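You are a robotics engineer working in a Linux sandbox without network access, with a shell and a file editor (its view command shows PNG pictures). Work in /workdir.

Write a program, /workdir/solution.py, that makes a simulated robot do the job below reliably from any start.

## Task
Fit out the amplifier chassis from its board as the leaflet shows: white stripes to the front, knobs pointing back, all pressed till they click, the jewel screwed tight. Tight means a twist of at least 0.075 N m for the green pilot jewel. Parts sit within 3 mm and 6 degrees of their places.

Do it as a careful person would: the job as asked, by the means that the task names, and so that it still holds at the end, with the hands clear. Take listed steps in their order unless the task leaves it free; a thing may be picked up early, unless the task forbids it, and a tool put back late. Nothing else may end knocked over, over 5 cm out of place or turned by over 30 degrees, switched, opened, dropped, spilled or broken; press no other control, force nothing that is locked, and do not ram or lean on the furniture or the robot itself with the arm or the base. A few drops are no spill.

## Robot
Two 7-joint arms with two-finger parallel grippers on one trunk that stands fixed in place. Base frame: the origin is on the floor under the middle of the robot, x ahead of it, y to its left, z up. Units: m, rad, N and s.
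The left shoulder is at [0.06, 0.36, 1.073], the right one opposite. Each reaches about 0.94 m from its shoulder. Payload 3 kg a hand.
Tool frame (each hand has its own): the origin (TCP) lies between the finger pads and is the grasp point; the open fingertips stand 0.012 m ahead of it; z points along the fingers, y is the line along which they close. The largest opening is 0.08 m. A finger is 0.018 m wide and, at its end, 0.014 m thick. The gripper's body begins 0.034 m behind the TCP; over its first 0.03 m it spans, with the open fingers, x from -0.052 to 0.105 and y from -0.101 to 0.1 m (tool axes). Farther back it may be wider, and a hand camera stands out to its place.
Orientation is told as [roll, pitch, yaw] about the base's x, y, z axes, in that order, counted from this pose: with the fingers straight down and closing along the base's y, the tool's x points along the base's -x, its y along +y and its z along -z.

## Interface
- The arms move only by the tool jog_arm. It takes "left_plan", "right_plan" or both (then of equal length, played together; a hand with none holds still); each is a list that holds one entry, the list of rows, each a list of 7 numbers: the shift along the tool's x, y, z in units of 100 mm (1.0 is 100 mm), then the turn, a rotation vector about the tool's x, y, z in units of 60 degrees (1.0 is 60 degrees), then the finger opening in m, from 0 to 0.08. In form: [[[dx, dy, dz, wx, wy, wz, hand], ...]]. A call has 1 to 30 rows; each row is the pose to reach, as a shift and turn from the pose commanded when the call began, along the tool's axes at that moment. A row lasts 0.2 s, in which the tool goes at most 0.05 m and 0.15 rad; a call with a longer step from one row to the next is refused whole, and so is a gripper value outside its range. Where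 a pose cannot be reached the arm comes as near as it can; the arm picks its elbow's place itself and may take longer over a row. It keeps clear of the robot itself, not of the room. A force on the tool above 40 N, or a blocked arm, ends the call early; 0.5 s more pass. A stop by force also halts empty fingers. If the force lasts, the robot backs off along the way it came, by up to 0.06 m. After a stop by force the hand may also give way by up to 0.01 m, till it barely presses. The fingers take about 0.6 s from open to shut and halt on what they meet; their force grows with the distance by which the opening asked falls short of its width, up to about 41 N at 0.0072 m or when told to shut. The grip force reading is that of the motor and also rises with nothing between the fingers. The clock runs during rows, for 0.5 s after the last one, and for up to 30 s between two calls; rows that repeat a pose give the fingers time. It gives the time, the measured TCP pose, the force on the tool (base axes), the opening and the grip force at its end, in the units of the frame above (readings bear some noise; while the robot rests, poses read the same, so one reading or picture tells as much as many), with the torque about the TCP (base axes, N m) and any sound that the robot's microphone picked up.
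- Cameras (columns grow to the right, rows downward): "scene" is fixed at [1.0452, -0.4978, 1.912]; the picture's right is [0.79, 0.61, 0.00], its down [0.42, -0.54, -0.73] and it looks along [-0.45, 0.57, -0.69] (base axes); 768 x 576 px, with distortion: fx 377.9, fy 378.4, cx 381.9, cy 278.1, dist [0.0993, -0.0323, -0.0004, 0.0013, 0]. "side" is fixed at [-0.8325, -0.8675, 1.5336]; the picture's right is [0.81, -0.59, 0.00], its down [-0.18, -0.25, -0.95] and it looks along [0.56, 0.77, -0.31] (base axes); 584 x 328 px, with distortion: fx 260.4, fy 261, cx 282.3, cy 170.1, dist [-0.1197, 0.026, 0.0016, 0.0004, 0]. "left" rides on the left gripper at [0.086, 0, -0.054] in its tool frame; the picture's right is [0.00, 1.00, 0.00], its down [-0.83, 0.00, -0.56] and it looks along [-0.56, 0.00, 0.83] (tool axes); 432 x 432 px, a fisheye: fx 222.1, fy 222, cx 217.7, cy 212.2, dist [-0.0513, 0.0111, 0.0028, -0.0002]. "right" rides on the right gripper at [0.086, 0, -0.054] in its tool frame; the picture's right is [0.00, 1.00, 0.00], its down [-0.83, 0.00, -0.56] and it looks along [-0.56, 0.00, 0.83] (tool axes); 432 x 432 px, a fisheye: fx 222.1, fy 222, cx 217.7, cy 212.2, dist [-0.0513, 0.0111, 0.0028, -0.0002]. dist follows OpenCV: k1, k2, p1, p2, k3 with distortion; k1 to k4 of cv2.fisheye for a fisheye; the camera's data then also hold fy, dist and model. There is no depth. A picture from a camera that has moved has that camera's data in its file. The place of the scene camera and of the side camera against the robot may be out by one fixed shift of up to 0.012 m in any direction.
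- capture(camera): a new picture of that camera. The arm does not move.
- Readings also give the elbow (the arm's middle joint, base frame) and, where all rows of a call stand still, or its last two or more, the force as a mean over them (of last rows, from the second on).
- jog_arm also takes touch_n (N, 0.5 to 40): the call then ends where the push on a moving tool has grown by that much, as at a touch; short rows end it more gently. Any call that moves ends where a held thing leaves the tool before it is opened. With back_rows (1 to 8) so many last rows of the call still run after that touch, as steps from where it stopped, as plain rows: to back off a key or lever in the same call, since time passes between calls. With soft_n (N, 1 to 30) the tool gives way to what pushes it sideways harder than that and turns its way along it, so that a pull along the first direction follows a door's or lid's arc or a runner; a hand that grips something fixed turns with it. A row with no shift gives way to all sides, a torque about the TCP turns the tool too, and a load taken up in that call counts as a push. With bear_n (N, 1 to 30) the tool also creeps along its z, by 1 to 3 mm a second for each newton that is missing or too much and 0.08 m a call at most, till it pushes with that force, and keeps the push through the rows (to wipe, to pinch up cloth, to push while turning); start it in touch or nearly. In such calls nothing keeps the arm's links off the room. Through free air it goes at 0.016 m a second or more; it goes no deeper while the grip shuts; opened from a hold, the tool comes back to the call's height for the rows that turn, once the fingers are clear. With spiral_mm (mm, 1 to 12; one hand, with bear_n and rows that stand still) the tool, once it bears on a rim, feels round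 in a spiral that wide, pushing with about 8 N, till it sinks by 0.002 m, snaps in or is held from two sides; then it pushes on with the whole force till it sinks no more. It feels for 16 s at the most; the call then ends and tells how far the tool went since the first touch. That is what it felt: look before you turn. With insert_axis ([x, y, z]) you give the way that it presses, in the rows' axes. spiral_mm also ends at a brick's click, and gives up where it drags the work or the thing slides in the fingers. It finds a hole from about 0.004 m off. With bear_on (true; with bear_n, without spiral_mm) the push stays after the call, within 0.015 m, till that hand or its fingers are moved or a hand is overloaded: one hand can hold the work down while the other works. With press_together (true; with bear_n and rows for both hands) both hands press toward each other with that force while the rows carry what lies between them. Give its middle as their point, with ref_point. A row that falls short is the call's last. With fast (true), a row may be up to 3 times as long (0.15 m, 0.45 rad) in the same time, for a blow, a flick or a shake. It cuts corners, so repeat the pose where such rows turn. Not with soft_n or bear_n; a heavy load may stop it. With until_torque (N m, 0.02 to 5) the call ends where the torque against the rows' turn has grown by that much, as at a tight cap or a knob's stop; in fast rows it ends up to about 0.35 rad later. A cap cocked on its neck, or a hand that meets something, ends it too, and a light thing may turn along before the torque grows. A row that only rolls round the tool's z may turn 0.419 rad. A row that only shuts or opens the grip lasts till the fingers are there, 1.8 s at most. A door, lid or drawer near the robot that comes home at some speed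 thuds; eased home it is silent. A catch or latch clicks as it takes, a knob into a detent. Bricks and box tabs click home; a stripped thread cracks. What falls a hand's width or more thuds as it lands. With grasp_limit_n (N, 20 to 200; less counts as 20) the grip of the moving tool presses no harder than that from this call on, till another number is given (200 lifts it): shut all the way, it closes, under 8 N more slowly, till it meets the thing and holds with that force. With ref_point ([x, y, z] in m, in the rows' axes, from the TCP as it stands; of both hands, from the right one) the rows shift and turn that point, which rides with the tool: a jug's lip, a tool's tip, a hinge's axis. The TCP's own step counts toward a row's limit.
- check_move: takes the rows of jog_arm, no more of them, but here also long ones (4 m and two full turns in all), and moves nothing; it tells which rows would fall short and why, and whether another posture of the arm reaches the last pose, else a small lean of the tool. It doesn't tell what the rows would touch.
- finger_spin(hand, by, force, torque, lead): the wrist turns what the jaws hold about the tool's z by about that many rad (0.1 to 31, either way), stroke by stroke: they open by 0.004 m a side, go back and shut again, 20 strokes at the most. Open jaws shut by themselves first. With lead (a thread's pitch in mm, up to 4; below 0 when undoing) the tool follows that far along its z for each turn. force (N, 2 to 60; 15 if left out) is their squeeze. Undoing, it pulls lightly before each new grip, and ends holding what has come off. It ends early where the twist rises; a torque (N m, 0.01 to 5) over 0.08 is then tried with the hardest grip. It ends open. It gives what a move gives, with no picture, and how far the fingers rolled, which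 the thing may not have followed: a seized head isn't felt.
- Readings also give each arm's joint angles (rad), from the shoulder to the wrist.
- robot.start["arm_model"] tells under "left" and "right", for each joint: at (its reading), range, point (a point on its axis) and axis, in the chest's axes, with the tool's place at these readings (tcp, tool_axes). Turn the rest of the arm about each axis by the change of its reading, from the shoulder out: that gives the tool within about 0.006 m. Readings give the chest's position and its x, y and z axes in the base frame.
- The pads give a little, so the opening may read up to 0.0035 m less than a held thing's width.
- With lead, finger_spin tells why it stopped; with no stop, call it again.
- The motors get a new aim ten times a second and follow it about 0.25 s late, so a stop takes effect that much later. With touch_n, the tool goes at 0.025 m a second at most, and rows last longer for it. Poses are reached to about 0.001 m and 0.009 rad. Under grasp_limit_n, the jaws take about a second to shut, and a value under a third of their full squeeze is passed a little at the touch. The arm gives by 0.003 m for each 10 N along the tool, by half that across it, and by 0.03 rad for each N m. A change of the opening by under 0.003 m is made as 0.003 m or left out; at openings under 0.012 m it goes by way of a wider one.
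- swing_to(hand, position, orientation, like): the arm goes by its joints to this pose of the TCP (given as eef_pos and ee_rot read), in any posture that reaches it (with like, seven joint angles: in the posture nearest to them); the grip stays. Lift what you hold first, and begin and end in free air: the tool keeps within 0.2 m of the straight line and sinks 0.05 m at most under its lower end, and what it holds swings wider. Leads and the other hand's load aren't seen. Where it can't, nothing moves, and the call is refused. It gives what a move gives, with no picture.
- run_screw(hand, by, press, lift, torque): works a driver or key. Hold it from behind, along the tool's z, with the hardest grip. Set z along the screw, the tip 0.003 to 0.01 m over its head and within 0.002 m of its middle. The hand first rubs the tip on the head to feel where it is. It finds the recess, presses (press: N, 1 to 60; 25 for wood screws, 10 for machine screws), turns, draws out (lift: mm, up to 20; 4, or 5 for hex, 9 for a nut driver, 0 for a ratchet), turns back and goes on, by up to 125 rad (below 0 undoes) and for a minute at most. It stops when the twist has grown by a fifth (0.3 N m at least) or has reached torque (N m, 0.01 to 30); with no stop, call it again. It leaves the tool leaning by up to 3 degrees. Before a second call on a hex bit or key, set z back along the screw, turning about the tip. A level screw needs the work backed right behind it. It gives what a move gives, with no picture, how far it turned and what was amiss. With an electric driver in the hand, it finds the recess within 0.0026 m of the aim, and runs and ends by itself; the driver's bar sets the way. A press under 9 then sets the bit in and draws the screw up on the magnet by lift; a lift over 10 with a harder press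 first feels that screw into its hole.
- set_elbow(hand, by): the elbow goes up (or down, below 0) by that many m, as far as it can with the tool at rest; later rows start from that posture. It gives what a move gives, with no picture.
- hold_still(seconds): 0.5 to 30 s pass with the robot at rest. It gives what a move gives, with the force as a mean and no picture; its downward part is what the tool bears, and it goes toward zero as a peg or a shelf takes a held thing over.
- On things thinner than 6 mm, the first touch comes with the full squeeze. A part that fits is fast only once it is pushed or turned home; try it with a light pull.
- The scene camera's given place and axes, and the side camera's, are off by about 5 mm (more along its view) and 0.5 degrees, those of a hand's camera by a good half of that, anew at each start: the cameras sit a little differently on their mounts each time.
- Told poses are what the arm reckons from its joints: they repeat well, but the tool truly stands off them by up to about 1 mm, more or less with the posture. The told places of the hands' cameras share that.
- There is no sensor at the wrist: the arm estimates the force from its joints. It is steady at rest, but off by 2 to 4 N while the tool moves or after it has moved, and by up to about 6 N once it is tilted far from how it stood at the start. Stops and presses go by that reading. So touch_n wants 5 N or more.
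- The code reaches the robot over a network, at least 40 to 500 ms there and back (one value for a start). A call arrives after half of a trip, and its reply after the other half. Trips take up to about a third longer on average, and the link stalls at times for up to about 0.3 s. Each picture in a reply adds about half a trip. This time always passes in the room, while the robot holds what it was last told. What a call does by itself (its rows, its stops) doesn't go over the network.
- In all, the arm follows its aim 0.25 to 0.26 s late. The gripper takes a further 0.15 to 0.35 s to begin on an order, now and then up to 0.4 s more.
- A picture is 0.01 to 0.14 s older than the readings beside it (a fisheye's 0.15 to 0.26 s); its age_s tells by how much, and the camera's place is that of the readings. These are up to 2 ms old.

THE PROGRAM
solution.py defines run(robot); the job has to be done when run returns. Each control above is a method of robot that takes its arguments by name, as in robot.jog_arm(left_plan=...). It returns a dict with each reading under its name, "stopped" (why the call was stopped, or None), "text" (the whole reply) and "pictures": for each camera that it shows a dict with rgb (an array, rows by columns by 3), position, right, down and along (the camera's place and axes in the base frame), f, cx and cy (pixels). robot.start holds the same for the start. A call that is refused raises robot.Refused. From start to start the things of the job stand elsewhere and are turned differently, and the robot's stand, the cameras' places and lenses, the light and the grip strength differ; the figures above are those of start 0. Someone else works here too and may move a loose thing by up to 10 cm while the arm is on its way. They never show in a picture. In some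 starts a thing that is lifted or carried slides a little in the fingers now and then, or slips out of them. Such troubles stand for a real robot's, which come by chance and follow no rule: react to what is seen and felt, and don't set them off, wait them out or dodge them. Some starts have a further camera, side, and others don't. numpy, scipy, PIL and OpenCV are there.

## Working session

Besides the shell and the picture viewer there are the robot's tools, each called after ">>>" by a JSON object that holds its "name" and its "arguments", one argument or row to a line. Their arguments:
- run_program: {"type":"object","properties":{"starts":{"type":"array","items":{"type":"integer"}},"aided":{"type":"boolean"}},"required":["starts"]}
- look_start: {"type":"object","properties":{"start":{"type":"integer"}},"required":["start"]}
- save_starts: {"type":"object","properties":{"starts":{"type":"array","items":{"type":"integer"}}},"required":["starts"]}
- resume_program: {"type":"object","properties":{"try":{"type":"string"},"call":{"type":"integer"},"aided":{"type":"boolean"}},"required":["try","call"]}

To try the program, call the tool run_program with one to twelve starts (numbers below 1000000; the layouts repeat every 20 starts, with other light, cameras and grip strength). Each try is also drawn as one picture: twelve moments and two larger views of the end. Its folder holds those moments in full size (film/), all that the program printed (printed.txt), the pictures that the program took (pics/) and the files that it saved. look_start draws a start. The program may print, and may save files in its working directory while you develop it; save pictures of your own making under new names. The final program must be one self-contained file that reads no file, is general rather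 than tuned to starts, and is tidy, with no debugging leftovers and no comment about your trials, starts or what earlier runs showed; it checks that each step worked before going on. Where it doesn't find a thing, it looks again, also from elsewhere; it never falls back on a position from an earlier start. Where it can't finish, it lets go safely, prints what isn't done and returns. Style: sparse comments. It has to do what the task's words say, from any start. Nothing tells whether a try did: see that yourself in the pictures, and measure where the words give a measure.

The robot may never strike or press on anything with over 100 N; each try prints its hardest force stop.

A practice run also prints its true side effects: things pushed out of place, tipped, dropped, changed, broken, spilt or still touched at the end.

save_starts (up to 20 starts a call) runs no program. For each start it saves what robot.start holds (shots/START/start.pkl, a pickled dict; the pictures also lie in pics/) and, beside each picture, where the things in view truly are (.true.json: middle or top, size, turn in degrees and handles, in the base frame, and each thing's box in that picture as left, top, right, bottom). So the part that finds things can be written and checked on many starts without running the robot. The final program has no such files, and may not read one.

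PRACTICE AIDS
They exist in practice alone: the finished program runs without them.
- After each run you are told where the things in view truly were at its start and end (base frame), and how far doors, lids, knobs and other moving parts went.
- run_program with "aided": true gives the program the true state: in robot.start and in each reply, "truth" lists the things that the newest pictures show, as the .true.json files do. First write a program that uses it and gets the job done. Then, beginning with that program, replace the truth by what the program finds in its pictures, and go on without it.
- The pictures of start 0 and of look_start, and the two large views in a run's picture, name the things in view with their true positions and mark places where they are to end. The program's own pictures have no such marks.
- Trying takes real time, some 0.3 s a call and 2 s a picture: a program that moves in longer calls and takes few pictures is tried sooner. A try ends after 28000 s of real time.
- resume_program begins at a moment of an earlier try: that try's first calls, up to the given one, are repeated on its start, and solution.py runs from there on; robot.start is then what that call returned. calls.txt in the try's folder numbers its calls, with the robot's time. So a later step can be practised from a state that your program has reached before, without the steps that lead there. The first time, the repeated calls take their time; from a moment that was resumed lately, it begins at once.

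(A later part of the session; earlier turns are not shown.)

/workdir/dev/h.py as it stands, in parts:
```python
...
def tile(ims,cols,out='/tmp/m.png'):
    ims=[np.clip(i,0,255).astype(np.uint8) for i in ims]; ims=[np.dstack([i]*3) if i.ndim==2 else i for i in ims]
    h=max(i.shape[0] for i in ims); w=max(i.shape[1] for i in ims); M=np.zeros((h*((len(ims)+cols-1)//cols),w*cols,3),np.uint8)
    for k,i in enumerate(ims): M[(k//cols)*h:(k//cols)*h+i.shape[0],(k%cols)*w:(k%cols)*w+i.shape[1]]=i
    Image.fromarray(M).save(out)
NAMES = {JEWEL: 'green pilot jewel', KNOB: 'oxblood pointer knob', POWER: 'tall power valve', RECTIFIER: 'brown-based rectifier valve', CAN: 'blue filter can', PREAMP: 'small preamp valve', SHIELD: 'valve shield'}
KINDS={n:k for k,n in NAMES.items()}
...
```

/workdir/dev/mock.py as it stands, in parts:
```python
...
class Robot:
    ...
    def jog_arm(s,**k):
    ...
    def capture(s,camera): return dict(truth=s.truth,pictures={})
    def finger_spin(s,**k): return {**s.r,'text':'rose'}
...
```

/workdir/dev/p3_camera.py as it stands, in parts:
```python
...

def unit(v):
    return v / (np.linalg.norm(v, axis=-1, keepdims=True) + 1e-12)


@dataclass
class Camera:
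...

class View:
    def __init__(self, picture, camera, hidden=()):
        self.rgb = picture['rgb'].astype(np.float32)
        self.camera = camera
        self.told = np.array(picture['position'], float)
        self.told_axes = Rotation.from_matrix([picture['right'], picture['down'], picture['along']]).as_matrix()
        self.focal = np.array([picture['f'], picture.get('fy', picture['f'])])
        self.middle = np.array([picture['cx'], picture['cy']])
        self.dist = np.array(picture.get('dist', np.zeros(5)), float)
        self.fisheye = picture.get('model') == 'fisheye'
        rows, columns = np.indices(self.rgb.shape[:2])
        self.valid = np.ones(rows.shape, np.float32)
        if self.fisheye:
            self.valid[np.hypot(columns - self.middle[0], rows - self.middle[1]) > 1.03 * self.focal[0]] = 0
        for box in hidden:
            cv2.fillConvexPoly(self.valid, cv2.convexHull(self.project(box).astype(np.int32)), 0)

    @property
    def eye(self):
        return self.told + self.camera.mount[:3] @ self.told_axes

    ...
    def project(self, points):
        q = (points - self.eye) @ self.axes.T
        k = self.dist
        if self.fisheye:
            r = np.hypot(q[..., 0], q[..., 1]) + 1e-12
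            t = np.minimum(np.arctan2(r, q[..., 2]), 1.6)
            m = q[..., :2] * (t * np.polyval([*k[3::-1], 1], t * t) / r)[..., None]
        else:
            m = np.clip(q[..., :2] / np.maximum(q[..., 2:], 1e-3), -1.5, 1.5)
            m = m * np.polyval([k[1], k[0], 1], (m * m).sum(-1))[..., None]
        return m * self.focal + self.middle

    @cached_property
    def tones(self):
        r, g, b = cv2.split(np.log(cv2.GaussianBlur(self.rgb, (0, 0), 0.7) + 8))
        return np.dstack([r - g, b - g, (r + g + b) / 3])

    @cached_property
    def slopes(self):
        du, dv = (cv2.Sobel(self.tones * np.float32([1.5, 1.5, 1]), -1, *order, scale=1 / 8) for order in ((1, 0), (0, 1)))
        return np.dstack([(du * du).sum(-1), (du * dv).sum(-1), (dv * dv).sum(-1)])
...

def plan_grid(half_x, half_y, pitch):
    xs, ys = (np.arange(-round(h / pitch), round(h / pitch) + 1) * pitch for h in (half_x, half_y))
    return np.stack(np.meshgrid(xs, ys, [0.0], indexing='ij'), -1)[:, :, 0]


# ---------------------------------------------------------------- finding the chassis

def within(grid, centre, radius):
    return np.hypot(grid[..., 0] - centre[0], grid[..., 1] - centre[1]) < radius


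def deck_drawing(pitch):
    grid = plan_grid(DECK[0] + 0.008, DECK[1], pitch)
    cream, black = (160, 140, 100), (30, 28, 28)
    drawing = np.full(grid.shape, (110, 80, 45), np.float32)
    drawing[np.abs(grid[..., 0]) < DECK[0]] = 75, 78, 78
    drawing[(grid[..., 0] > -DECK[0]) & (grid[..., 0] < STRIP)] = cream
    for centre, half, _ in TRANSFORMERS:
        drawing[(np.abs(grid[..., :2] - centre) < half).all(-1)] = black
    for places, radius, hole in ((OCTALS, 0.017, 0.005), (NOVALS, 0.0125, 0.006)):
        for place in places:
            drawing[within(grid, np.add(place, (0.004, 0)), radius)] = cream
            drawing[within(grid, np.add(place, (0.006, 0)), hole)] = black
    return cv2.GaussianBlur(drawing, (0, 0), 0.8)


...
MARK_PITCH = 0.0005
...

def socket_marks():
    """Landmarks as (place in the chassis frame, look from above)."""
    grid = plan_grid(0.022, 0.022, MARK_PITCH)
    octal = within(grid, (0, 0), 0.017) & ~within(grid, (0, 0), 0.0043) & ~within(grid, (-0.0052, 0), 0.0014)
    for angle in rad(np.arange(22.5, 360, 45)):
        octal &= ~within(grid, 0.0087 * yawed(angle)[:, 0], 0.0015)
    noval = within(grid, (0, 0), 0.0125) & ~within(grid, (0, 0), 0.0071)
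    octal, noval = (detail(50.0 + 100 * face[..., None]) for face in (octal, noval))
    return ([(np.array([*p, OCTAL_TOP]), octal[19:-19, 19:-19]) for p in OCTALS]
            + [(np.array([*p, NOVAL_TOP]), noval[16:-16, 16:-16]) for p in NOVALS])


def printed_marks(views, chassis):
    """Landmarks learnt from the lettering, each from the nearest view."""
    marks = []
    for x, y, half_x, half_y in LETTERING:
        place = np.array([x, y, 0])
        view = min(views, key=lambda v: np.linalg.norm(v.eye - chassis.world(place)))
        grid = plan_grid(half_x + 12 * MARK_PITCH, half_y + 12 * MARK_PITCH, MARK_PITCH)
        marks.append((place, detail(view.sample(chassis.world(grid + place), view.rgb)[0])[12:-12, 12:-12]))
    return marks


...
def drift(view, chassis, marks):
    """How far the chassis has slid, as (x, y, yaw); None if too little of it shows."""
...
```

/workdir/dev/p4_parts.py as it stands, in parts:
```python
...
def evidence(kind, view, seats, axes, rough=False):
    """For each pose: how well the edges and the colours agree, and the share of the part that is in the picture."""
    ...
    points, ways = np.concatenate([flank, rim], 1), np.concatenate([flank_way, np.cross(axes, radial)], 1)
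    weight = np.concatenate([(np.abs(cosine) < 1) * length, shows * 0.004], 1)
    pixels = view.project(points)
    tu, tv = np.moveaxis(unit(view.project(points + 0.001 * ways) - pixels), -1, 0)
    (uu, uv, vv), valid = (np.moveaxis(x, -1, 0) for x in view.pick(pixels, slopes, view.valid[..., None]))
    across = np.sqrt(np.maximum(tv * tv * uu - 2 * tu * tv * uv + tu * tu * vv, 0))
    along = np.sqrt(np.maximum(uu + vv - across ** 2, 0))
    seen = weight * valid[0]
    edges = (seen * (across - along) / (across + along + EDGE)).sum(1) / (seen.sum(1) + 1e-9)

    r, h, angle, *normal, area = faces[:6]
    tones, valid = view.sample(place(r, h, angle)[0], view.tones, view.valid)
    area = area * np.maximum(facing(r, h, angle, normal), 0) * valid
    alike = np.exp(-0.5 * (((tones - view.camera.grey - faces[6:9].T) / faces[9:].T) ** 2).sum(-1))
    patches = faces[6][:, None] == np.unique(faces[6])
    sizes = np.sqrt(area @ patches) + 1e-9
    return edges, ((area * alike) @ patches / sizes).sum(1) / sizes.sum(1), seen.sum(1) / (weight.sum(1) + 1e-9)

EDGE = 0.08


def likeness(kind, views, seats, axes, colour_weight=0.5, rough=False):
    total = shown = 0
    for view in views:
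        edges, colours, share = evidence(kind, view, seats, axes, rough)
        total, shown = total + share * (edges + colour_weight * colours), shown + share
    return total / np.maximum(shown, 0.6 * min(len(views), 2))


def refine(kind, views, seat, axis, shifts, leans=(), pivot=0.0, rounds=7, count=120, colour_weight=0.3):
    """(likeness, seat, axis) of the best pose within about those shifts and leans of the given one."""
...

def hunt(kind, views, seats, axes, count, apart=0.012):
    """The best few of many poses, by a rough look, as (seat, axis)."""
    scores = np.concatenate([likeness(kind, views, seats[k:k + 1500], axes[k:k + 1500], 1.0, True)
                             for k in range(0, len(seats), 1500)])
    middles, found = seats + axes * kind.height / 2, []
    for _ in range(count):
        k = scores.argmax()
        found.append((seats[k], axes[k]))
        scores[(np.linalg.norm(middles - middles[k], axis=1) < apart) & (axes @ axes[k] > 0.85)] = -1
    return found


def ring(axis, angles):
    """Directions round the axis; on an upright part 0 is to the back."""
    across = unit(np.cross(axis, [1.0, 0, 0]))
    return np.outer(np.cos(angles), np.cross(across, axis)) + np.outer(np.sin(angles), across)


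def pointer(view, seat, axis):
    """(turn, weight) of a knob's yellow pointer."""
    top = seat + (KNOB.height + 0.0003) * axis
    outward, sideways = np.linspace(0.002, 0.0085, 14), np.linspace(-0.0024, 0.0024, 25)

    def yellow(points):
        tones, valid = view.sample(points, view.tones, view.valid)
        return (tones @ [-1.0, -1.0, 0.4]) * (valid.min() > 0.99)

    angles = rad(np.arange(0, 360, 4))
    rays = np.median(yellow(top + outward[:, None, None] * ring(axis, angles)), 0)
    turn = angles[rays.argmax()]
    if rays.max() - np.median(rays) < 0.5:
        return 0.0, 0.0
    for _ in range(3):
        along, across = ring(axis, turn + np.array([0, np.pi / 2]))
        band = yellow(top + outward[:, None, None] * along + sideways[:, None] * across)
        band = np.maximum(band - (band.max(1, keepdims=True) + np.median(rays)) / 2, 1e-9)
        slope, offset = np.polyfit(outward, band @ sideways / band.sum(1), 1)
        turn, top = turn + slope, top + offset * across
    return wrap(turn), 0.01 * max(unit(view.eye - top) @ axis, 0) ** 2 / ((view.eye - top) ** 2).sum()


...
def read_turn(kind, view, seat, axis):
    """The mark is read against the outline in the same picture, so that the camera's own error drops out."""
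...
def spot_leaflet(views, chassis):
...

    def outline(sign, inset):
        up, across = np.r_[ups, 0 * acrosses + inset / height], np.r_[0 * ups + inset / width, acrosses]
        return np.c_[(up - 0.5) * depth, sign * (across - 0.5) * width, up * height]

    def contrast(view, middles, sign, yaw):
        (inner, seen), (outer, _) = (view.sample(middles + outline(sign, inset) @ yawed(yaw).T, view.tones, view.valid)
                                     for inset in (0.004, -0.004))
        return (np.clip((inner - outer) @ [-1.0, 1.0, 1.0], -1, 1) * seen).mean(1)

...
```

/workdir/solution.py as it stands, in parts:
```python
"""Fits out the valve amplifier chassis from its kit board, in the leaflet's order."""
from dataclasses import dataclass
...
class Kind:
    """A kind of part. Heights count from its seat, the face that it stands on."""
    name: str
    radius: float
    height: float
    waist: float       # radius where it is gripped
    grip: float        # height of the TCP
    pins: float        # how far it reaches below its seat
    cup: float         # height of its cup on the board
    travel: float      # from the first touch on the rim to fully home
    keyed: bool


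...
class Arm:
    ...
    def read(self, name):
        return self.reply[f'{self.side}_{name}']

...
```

```bash
cd /workdir/dev; mkdir -p old; cp p*.py h.py old/; cat > p1_model.py <<'E'
"""Fits out the valve amplifier chassis from its kit board, in the leaflet's order."""
import copy
from dataclasses import dataclass, field
from functools import cache, cached_property
from itertools import product

import cv2
import numpy as np
from scipy.optimize import least_squares
from scipy.spatial.transform import Rotation

rad = np.radians
UP = np.array([0.0, 0.0, 1.0])


class Trouble(Exception):
    """A step cannot be finished."""


class Setback(Trouble):
    """A try failed, and another may work."""


# ---------------------------------------------------------------- the kit

@dataclass(frozen=True)
class Kind:
    """A kind of part. Heights count from its seat, the face that it stands on."""
    name: str
    radius: float
    height: float
    grip: float        # height of the TCP
    pins: float        # how far it reaches below its seat
    cup: float         # height of its cup on the board
    travel: float      # from the rim of its place to fully home
    keyed: bool

    @property
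    def opening(self):
        return 2 * self.radius + 0.013

    @property
    def squat(self):
        return self.height < 2 * self.radius


JEWEL = Kind('jewel', 0.0105, 0.017, 0.015, 0.0, 0.0, 0.005, False)
KNOB = Kind('knob', 0.011, 0.018, 0.0165, 0.0, 0.0, 0.012, True)
POWER = Kind('power valve', 0.016, 0.088, 0.070, 0.013, 0.014, 0.0125, True)
RECTIFIER = Kind('rectifier', 0.016, 0.068, 0.050, 0.013, 0.014, 0.0125, True)
CAN = Kind('filter can', 0.017, 0.063, 0.050, 0.013, 0.014, 0.0125, True)
PREAMP = Kind('preamp valve', 0.0105, 0.045, 0.032, 0.008, 0.010, 0.007, False)
SHIELD = Kind('shield', 0.014, 0.062, 0.052, 0.0, 0.0, 0.010, False)

# Chassis frame: origin mid deck, x to the back, y to the left. Rectangles are (middle, half size).
DECK = (0.0875, 0.18)
BOARD = ((-0.01, 0.0), (0.115, 0.36))
BOARD_LEVEL, BENCH_LEVEL = -0.048, -0.063
STRIP = -0.049
PILOT = (-0.068, 0.11)
SHAFTS = [(-0.068, -0.05), (-0.068, -0.11)]
OCTALS = [(0.0505, 0.04), (0.0505, -0.03), (-0.018, 0.075), (-0.018, 0.145)]
NOVALS = [(-0.018, -0.025), (-0.018, -0.08), (-0.018, -0.135)]
OCTAL_TOP, NOVAL_TOP = 0.014, 0.012
TRANSFORMERS = [((0.052, 0.132), (0.027, 0.046), 0.070), ((0.054, -0.125), (0.024, 0.040), 0.056)]
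LETTERING = ([((-0.069, y), (0.008, 0.013)) for y in (-0.002, 0.022, 0.046, 0.07, 0.142)]
             + [((-0.084, y), (0.005, 0.016)) for _, y in SHAFTS] + [((-0.042, y), (0.005, 0.019)) for _, y in NOVALS])
LEAFLET = (0.15, 0.42, 0.263)

# The leaflet's steps: kind, place on the deck, height of the seat over the deck.
STEPS = ([(JEWEL, PILOT, 0.005)] + [(KNOB, p, 0.002) for p in SHAFTS]
         + [(POWER, p, OCTAL_TOP) for p in OCTALS[:2]]
         + [(RECTIFIER, OCTALS[2], OCTAL_TOP), (CAN, OCTALS[3], OCTAL_TOP)]
         + [(PREAMP, p, NOVAL_TOP + 0.001) for p in NOVALS] + [(SHIELD, p, 0.002) for p in NOVALS])


@dataclass(eq=False)
class Part:
    kind: Kind
    seat: np.ndarray = None
    axis: np.ndarray = None
    known: bool = False
    fitted: bool = False
    readings: list = field(default_factory=list)       # of its mark: (turn, weight)

    def put(self, seat, axis=UP):
        self.seat, self.axis, self.known, self.readings = seat, axis, True, []

    @property
    def upright(self):
        return self.axis[2] > 0.99

    @property
    def middle(self):
        return self.seat + self.axis * self.kind.height / 2

    def mark(self):
        """(turn, weight); at turn 0 a stripe is to the robot and a pointer away from it."""
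        if not any(weight for _, weight in self.readings):
            return 0.0, 0.0
        turns, weights = np.array(self.readings).T
        agreeing = (np.abs(wrap(turns - turns[:, None])) < rad(10)) * weights
        weights = agreeing[agreeing.sum(1).argmax()]
        return np.angle(weights @ np.exp(1j * turns)), weights.sum()


# ---------------------------------------------------------------- geometry

@dataclass
class Frame:
    origin: np.ndarray
    yaw: float

    def at(self, xy, z=0.0):
        return self.world(np.array([xy[0], xy[1], z]))

    def world(self, points):
        return self.origin + points @ yawed(self.yaw).T

    def local(self, points):
        return (points - self.origin) @ yawed(self.yaw)


def yawed(angle):
    c, s = np.cos(angle), np.sin(angle)
    return np.array([[c, -s, 0], [s, c, 0], [0, 0, 1.0]])


def wrap(angle):
    return (angle + np.pi) % (2 * np.pi) - np.pi


def unit(v):
    return v / (np.linalg.norm(v, axis=-1, keepdims=True) + 1e-12)


def apart(a, b):
    return np.linalg.norm((a - b)[..., :2], axis=-1)


def within(points, centre, radius):
    return apart(points[..., :2], np.array(centre[:2])) < radius


def inside(points, centre, half):
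    return (np.abs(points[..., :2] - centre) < half).all(-1)


def lattice(*axes):
    return np.stack(np.meshgrid(*axes, indexing='ij'), -1)


def plan_grid(half_x, half_y, pitch):
    return lattice(*(np.arange(-round(h / pitch), round(h / pitch) + 1) * pitch for h in (half_x, half_y)), [0.0])[:, :, 0]


def box_shell(x, y, z, pitch=0.008):
    grid = lattice(*(np.linspace(a, b, int(np.ceil(abs(b - a) / pitch)) + 1) for a, b in (x, y, z)))
    inner = np.zeros(grid.shape[:3], bool)
    inner[1:-1, 1:-1, 1:-1] = True
    return grid[~inner]


def ring(axis, angles):
    """Directions round the axis; on an upright one, 0 is to the back."""
    across = unit(np.cross(axis, [1.0, 1e-6, 0]))
    return np.outer(np.cos(angles), np.cross(across, axis)) + np.outer(np.sin(angles), across)


def outline(kind, seat, axis, extra=0.0):
    heights = np.linspace(-kind.pins - extra, kind.height + extra, 9)
    return (seat + heights[:, None, None] * axis + (kind.radius + extra) * ring(axis, rad(np.arange(0, 360, 30)))).reshape(-1, 3)


# ---------------------------------------------------------------- the hand
# A pose is [x, y, z, yaw, tilt, roll]. Tilt leans the fingers toward the yaw; roll lifts one end of the hand.

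FINGERS_DOWN = np.diag([-1.0, 1.0, -1.0])
PALM = np.vstack([
    box_shell((-0.021, 0.021), (-0.102, 0.102), (-0.034, -0.05)),
    box_shell((-0.026, 0.026), (-0.102, 0.102), (-0.065, -0.13), 0.018),
    box_shell((-0.052, -0.028), (-0.017, 0.017), (-0.046, -0.087), 0.012),
    box_shell((0.074, 0.112), (-0.013, 0.013), (-0.048, -0.09), 0.013),
    box_shell((0.03, 0.074), (-0.005, 0.005), (-0.07, -0.09), 0.015),
    box_shell((-0.045, 0.045), (-0.045, 0.045), (-0.11, -0.24), 0.03)])
FINGER = [box_shell((-0.009, 0.009), (0, 0.015), (0.012, -0.006), 0.006),
          box_shell((-0.0105, 0.0105), (0.005, 0.027), (-0.018, -0.034), 0.008)]


def pose_at(position, yaw=0.0, tilt=0.0, roll=0.0):
    return np.array([*position, yaw, tilt, roll])


def shifted(pose, by):
    return pose + np.r_[by, 0, 0, 0]


def tool_axes(poses):
    angles = poses.reshape(-1, 6)[:, [4, 5, 3]] * [-1, 1, 1]
    return (Rotation.from_euler('yxz', angles).as_matrix() @ FINGERS_DOWN).reshape(*poses.shape[:-1], 3, 3)


def placed(poses, shape):
    return poses[..., None, :3] + shape @ np.swapaxes(tool_axes(poses), -1, -2)


def fingers(opening, boxes=FINGER):
    return [(box + [0, opening / 2, 0]) * [1, side, 1] for box in boxes for side in (1, -1)]


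def in_the_way(opening):
    """The pieces of the hand that its own camera sees."""
    finger = [box_shell((-0.010, 0.010), (-0.001, 0.016), (0.013, -0.008), 1),
              box_shell((-0.0115, 0.0115), (0.003, 0.029), (-0.008, -0.036), 1)]
    return fingers(opening, finger) + [box_shell(x, (y, y + 0.026), z, 0.02) for y in np.arange(-0.104, 0.1, 0.026)
                                       for x, z in (((-0.021, 0.023), (-0.033, -0.05)), ((0.02, 0.03), (-0.036, -0.13)))]
E
cat > p2_arm.py <<'E'


# ---------------------------------------------------------------- the arms

class Arm:
    def __init__(self, robot, side):
        self.robot, self.side = robot, side
        self.sign = 1 if side == 'left' else -1
        self.shoulder = np.array([0.06, 0.36 * self.sign, 1.073])
        self.camera = Camera()
        self.reply = robot.start
        self.opening = min(self.width, 0.08)
        self.clicked = False
        self.pose = np.zeros(6)
        self.pose = self.measured()

    @property
    def width(self):
        return self.reply[f'{self.side}_width']

    def holds(self, kind):
        return self.opening == 0 and 1.3 * kind.radius < self.width < 2.6 * kind.radius

    def measured(self):
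        back, roll, yaw = Rotation.from_euler('xyz', self.reply[f'{self.side}_ee_rot']).as_euler('yxz')
        return pose_at(self.reply[f'{self.side}_eef_pos'], self.pose[3] + wrap(yaw - self.pose[3]), -back, roll)

    def reach(self, poses):
        """Metres left before the arm is stretched out; below 0 also where the wrist runs out of turn."""
        x, y, z = np.moveaxis(tool_axes(poses), -1, 0)
        arm = poses[..., :3] - 0.207 * z - self.shoulder
        along = (arm * z).sum(-1)
        across = arm - along[..., None] * z
        rough = poses[..., 3] - np.arctan2(arm[..., 1], arm[..., 0])
        twist = self.sign * (rough + wrap(np.arctan2(-(across * y).sum(-1), -(across * x).sum(-1)) - rough))
        free = (twist > rad(-195)) & (twist < rad(105)) & (along < 0.2)
        return np.where(free, 0.7194 - np.hypot(np.linalg.norm(across, axis=-1) - 0.088, along), -1)

    def note(self, reply):
        self.reply = reply
        self.clicked |= 'snap' in str(reply.get('heard'))

    def play(self, poses, **options):
        """Runs through the poses, one a row; False if that ended early."""
        for first in range(0, len(poses), 30):
            part, axes = np.array(poses[first:first + 30]), tool_axes(self.pose)
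            turns = Rotation.from_matrix(axes.T @ tool_axes(part)).as_rotvec() / rad(60)
            rows = np.c_[(part[:, :3] - self.pose[:3]) @ axes * 10, turns, np.full(len(part), self.opening)]
            self.note(self.robot.jog_arm(**{f'{self.side}_plan': [rows.tolist()]}, **options))
            stop = self.reply['stopped']
            if stop and "on the row's line" in stop:
                way = unit(part[-1, :3] - self.pose[:3])
                self.pose = shifted(self.pose, way * ((self.measured() - self.pose)[:3] @ way))
                return False
            if stop or 'bear_n' in options or 'out of reach' in self.reply['text']:
                self.pose = part[np.linalg.norm(part[:, :3] - self.measured()[:3], axis=1).argmin()]
                self.pose = self.measured()
                return False
            self.pose = part[-1]
        return True

    def move(self, *stations, step=0.035, rest=1, **options):
        """Straight lines through the stations; one that is repeated makes a pause."""
        poses = [self.pose]
        for station in stations:
            way = station - poses[-1]
            count = int(np.ceil(max(np.linalg.norm(way[:3]) / step, np.linalg.norm(way[3:]) / 0.125, 1)))
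            poses += list(np.linspace(poses[-1], station, count + 1)[1:])
        return self.play(poses[1:] + poses[-1:] * rest, **options)

    def shift(self, by, step=0.015, **options):
        return self.move(shifted(self.pose, by), step=step, **options)

    def settle(self):
        """In free air: takes out what is left between the pose asked for and the one measured."""
        goal = self.pose
        for _ in range(2):
            miss = self.measured() - goal
            if np.linalg.norm(miss[:3]) < 0.0008 and np.linalg.norm(miss[3:]) < 0.008:
                break
            self.pose = self.measured()
            self.move(goal)

    def jaws(self, opening):
        self.opening = opening
        self.play([self.pose])

    def feel_round(self, force, width_mm):
        self.play([self.pose] * 3, bear_n=force, spiral_mm=width_mm, insert_axis=(-UP @ tool_axes(self.pose)).tolist())

    def screw(self):
        """Turns the jewel on; True once the twist has risen."""
        self.note(self.robot.finger_spin(hand=self.side, by=12, force=15, torque=0.105, lead=0.75))
        self.pose, self.opening = self.measured(), self.width
        return 'rose' in self.reply['text']

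    def look(self):
        picture = self.robot.capture(camera=self.side)['pictures'][self.side]
        return View(picture, self.camera).without(placed(self.measured(), box) for box in in_the_way(self.width))
E
python - <<'E'
s=open('old/p3_camera.py').read()
s=s.replace('''def unit(v):
    return v / (np.linalg.norm(v, axis=-1, keepdims=True) + 1e-12)


''','')
s=s.replace('def __init__(self, picture, camera, hidden=()):','def __init__(self, picture, camera):')
s=s.replace('''        self.dist = np.array(picture.get('dist', np.zeros(5)), float)
        self.fisheye = picture.get('model') == 'fisheye'
        rows, columns = np.indices(self.rgb.shape[:2])
        self.valid = np.ones(rows.shape, np.float32)
        if self.fisheye:
            self.valid[np.hypot(columns - self.middle[0], rows - self.middle[1]) > 1.03 * self.focal[0]] = 0
        for box in hidden:
            cv2.fillConvexPoly(self.valid, cv2.convexHull(self.project(box).astype(np.int32)), 0)
''','''        self.lens = [*picture['dist'][3::-1], 1]
        rows, columns = np.indices(self.rgb.shape[:2])
        self.valid = np.float32(np.hypot(columns - self.middle[0], rows - self.middle[1]) < 1.03 * self.focal[0])

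    def without(self, bodies):
        view = copy.copy(self)
        view.valid = self.valid.copy()
        for points in bodies:
            cv2.fillConvexPoly(view.valid, cv2.convexHull(self.project(points).astype(np.int32)), 0)
        return view
''').replace('class View:\n','class View:\n    """A picture of a hand\'s fisheye camera."""\n\n')
a=s.index('        k = self.dist'); b=s.index('    @cached_property')
s=s[:a]+'''        r = np.hypot(q[..., 0], q[..., 1]) + 1e-12
        t = np.minimum(np.arctan2(r, q[..., 2]), 1.6)
        return q[..., :2] * (t * np.polyval(self.lens, t * t) / r)[..., None] * self.focal + self.middle

'''+s[b:]
a=s.index('def plan_grid'); b=s.index('# ---------------------------------------------------------------- finding the chassis')
s=s[:a]+s[b:]
a=s.index('def within'); b=s.index('def deck_drawing')
s=s[:a]+s[b:]
s=s.replace("drawing[(np.abs(grid[..., :2] - centre) < half).all(-1)]","drawing[inside(grid, centre, half)]")
s=s.replace('''    for x, y, half_x, half_y in LETTERING:
        place = np.array([x, y, 0])
''','''    for centre, half in LETTERING:
        place = np.array([*centre, 0])
''').replace("plan_grid(half_x + 12 * MARK_PITCH, half_y + 12 * MARK_PITCH, MARK_PITCH)","plan_grid(*np.add(half, 12 * MARK_PITCH), MARK_PITCH)")
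s=s.replace('def socket_marks():','@cache\ndef socket_marks():')
open('p3_camera.py','w').write(s)
s=open('old/p4_parts.py').read()
a=s.index('def ring'); b=s.index('def pointer')
s=s[:a]+'''def in_hand(kind, view, pose, axis, grip):
    """(likeness, seat, axis) of a held part, which can only slide between the pads and turn about their line."""
    across = tool_axes(pose)[:, 1]
    sideways = unit(np.cross(across, axis))
    axis = np.cross(sideways, across)
    slides, shifts, leans = lattice(np.arange(-0.018, 0.007, 0.002), np.arange(-0.006, 0.007, 0.002),
                                    rad(np.arange(-16, 17, 4))).reshape(-1, 3, 1).transpose(1, 0, 2)
    axes = np.cos(leans) * axis + np.sin(leans) * sideways
    seats = pose[:3] + shifts * sideways + (slides - grip) * axes
    k = likeness(kind, [view], seats, axes, 0.3).argmax()
    still, slid = (refine(kind, [view], *start, [0.0012 * sideways, 0.0015 * axis, 0.0005 * across], [0.02 * sideways], grip)
                   for start in ((pose[:3] - grip * axis, axis), (seats[k], axes[k])))
    return slid if slid[0] > still[0] + 0.04 else still


'''+s[b:]
s=s.replace('def outline(sign','def border(sign').replace('outline(sign, inset) @','border(sign, inset) @').replace('-BENCH]','BENCH_LEVEL]')
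s=s.replace('''

EDGE = 0.08
''','').replace('along + EDGE','along + 0.08')
s=s.replace("def hunt(kind, views, seats, axes, count, apart=0.012):","def hunt(kind, views, seats, axes, count):").replace("axis=1) < apart)","axis=1) < 0.015)")
open('p4_parts.py','w').write(s)
E
cat > p5_scene.py <<'E'


# ---------------------------------------------------------------- what stands where

CELL = 0.0015
MAP = plan_grid(0.33, 0.75, CELL)
MARGINS = (0.0015, 0.003, 0.006, 0.009, 0.012)


def levels(points):
    """Heights of deck, board or bench under points of the chassis frame."""
    return np.select([inside(points, (0, 0), DECK), inside(points, *BOARD)], [0, BOARD_LEVEL], BENCH_LEVEL)


def cells(points):
    return np.clip(np.rint((points[..., :2] - MAP[0, 0, :2]) / CELL), 0, np.subtract(MAP.shape[:2], 1)).astype(int)


class Relief:
    """A height map of things to keep clear of."""

    def __init__(self, chassis, heights):
        self.chassis, self.grown = chassis, {0: np.float32(heights)}

    def gaps(self, points, margin):
        """How far the points are over all that lies within the margin of them."""
        if margin not in self.grown:
            disc = cv2.getStructuringElement(cv2.MORPH_ELLIPSE, (2 * round(margin / CELL) + 1,) * 2)
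            self.grown[margin] = cv2.dilate(self.grown[0], disc)
        points = self.chassis.local(points)
        return points[..., 2] - self.grown[margin][tuple(np.moveaxis(cells(points), -1, 0))]

    def room(self, poses, opening):
        """The widest margin that the hand keeps at each pose."""
        tips, room = np.vstack(fingers(opening)), np.zeros(len(poses))
        left = np.arange(len(poses))
        for margin in MARGINS:
            for shape, above in ((tips, 0.001), (PALM, margin)):
                if len(left):
                    left = left[self.gaps(placed(poses[left], shape), margin).min(-1) > above]
            room[left] = margin
        return room

    def rise(self, poses, shape):
        """How far each pose has to go up for the shape to pass freely."""
        return np.maximum(0.014 - self.gaps(placed(poses, shape), 0.006).min(-1), 0)

    def route(self, arm, goal, shape):
        """Stations to the goal: up, across and down, bowed toward the robot where that is lower or easier to reach."""
        way, best = goal - arm.pose, None
        count = int(max(np.linalg.norm(way[:3]) / 0.028, np.linalg.norm(way[3:]) / 0.12)) + 1
        shares = np.linspace(0, 1, 3 * count + 1)
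        for bow in (0, 0.03, 0.06, 0.1):
            line = arm.pose + np.outer(shares, way)
            line[:, 0] -= np.minimum(bow * np.abs(np.sin(np.pi * shares)) ** 0.7, self.chassis.local(line[:, :3])[:, 0].clip(-0.08) + 0.08)
            rise = self.rise(line, shape)
            floor = (line[:, 2] + rise)[rise > 0].max(initial=line[:, 2].min())
            line[:, 2] = np.maximum(line[:, 2], floor)
            cost = floor + 0.4 * bow + 10 * max(0, 0.008 - arm.reach(line).min())
            if best is None or cost < best[0]:
                best = cost, line[::3]
        line = best[1]
        return [line[0]] * 2 * (line[0, 2] > arm.pose[2]) + [*line[1:]] + [line[-1], goal] * (line[-1, 2] > goal[2])


class Scene:
    def __init__(self, chassis):
        self.chassis, self.leaflet = chassis, None
        self.parts = [Part(kind) for kind, _, _ in STEPS]
        self.cups = []
        self.marks = []

    def follow(self, view):
        """The board can slide on the bench, with all that is on it."""
        slid = drift(view, self.chassis, self.marks)
        if slid is not None:
            old, new = self.chassis, Frame(self.chassis.origin + [*slid[:2] / 2, 0], self.chassis.yaw + slid[2] / 3)
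            for part in self.parts:
                if part.known:
                    part.seat = new.world(old.local(part.seat))
            self.chassis = new

    def relief(self, *without, clutter=True):
        heights = levels(MAP)
        for centre, half, top in TRANSFORMERS:
            heights[inside(MAP, centre, half)] = top
        if clutter:
            behind = MAP[..., 0] - BOARD[0][0] - BOARD[1][0]
            heights[behind > 0.055] = BENCH_LEVEL + 0.09
            heights[(behind > 0.13) | ((behind > 0.055) & (np.abs(MAP[..., 1]) > BOARD[1][1] + 0.04))] = BENCH_LEVEL + 0.25
        if self.leaflet:
            depth, width, height = LEAFLET
            points = self.leaflet.local(self.chassis.world(MAP))
            panel = BENCH_LEVEL + height * np.minimum(points[..., 0] / depth + 0.52, 1)
            heights = np.where(inside(points, (0.02, 0), (depth / 2 + 0.022, width / 2)), np.maximum(heights, panel), heights)
        discs = ([(*p, OCTAL_TOP, 0.017) for p in OCTALS] + [(*p, NOVAL_TOP, 0.0125) for p in NOVALS]
                 + [(*p, 0.014, 0.004) for p in SHAFTS] + [(*PILOT, 0.010, 0.007)] + [(*cup, 0.014) for cup in self.cups])
        for part in self.parts:
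            if part.known and part not in without:
                kind, lean = part.kind, np.hypot(*part.axis[:2])
                ends = np.linspace(lean * kind.radius / 2 - kind.pins, kind.height - lean * kind.radius / 2, 20)
                discs += [(*p, kind.radius) for p in self.chassis.local(part.seat + np.outer(ends, part.axis) + lean * kind.radius * UP)]
        tops = np.full(heights.shape, -1, np.float32)
        for *centre, top, radius in sorted(discs, key=lambda disc: disc[2]):
            cv2.circle(tops, cells(np.array(centre))[::-1].tolist(), round(radius / CELL), top, -1)
        return Relief(self.chassis, np.maximum(heights, tops))

    def rests(self, part):
        """Free places where the part can stand."""
        kind = part.kind
        if kind.cup:
            spots = [cup for cup in self.cups if abs(cup[2] - BOARD_LEVEL - kind.cup) < 0.001]
        else:
            spots = ([(PILOT[0], y, 0) for y in (-0.005, 0.025, 0.055)]
                     + [(x, side * y, BOARD_LEVEL) for x in (-0.085, -0.05) for y in (0.26, 0.32) for side in (1, -1)])
        spots = self.chassis.world(np.reshape(spots, (-1, 3)))
        return spots[self.relief(part).gaps(spots, kind.radius + 0.006) > -0.003]

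    def standing(self, kind, spots):
        seats = self.chassis.world(spots + np.outer(levels(spots) + kind.cup, UP))
        return seats, np.tile(UP, (len(seats), 1))

    def lying(self, kind, spots):
        """Poses on its side, resting on whatever is highest to either side of its middle."""
        angles = rad(np.arange(0, 360, 15))
        middles = np.repeat(self.chassis.world(spots) * [1, 1, 0], len(angles), 0)
        ways = np.tile(ring(UP, angles), (len(spots), 1))
        offsets = np.linspace(-0.45, 0.45, 6) * kind.height
        relief = self.relief(*(part for part in self.parts if part.known and part.upright), clutter=False)
        ground = -relief.gaps(middles[:, None] + offsets[:, None] * ways[:, None], 0.003)
        a, b = np.array(list(product(range(3), range(3, 6)))).T
        slopes = (ground[:, b] - ground[:, a]) / (offsets[b] - offsets[a])
        heights = ground[:, a] - slopes * offsets[a]
        highest = np.arange(len(ground)), heights.argmax(1)
        axes = unit(ways + np.outer(slopes[highest], UP))
        return middles + np.outer(heights[highest] + kind.radius, UP) - axes * kind.height / 2, axes

    def masked(self, views, *but):
        bodies = [outline(p.kind, p.seat, p.axis) for p in self.parts if p.known and p not in but]
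        return [view.without(bodies) for view in views]

    def read_mark(self, part, views):
        if part.kind.keyed and part.upright:
            part.readings += [read_turn(part.kind, view, part.seat, UP) for view in views]

    def check(self, views):
        """Loose parts that the views should show and do not are no longer known."""
        for part in self.parts:
            if part.known and not part.fitted:
                pose = part.seat[None], part.axis[None]
                clear = [v for v, m in zip(views, self.masked(views, part)) if evidence(part.kind, m, *pose)[2] > 0.7
                         and np.linalg.norm(v.eye - part.seat) < 0.26 and not self.screened(v, part)]
                if clear and refine(part.kind, clear, part.seat, part.axis, 0.0015 * np.eye(3), rounds=4, count=60, colour_weight=1)[0] < GONE:
                    part.known = False

    def screened(self, view, part):
        ray = self.chassis.local(np.linspace(part.seat + 0.004 * UP, view.eye, 40))
        return (ray[:, 2] < levels(ray)).any() or any((inside(ray, c, h) & (ray[:, 2] < top)).any() for c, h, top in TRANSFORMERS)

    def search(self, views, centre, half, fallen=True):
        """Looks for the parts that are not known, within a rectangle of the chassis frame."""
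        spots = plan_grid(*half, 0.004).reshape(-1, 3) + [*centre, 0]
        spots = spots[inside(spots, BOARD[0], np.add(BOARD[1], 0.05))]
        for side_on in (False, True)[:1 + fallen]:
            for kind in (CAN, POWER, RECTIFIER, SHIELD, KNOB, JEWEL, PREAMP):
                missing = [part for part in self.parts if part.kind is kind and not part.known]
                if not missing:
                    continue
                masked = self.masked(views)
                poses = self.lying(kind, spots) if side_on else self.standing(kind, spots)
                found = []
                for seat, axis in hunt(kind, masked, *poses, len(missing) + (7 if side_on else 2)):
                    shifts, leans = (np.eye(3), 0.08 * ring(axis, rad([0, 90]))) if side_on else (np.eye(3)[:2], ())
                    found.append(refine(kind, masked, seat, axis, 0.002 * shifts, leans, kind.height / 2, colour_weight=1))
                for score, seat, axis in sorted(found, key=lambda f: -f[0]):
                    middle = seat + axis * kind.height / 2
                    taken = any(p.known and apart(p.middle, middle) < 0.9 * (kind.radius + p.kind.radius) for p in self.parts)
                    if missing and score > FOUND and not taken:
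                        missing[-1].put(seat, axis)
                        self.read_mark(missing.pop(), views)


FOUND, GONE = 0.78, 0.5
E
```

```text
(no output)
```

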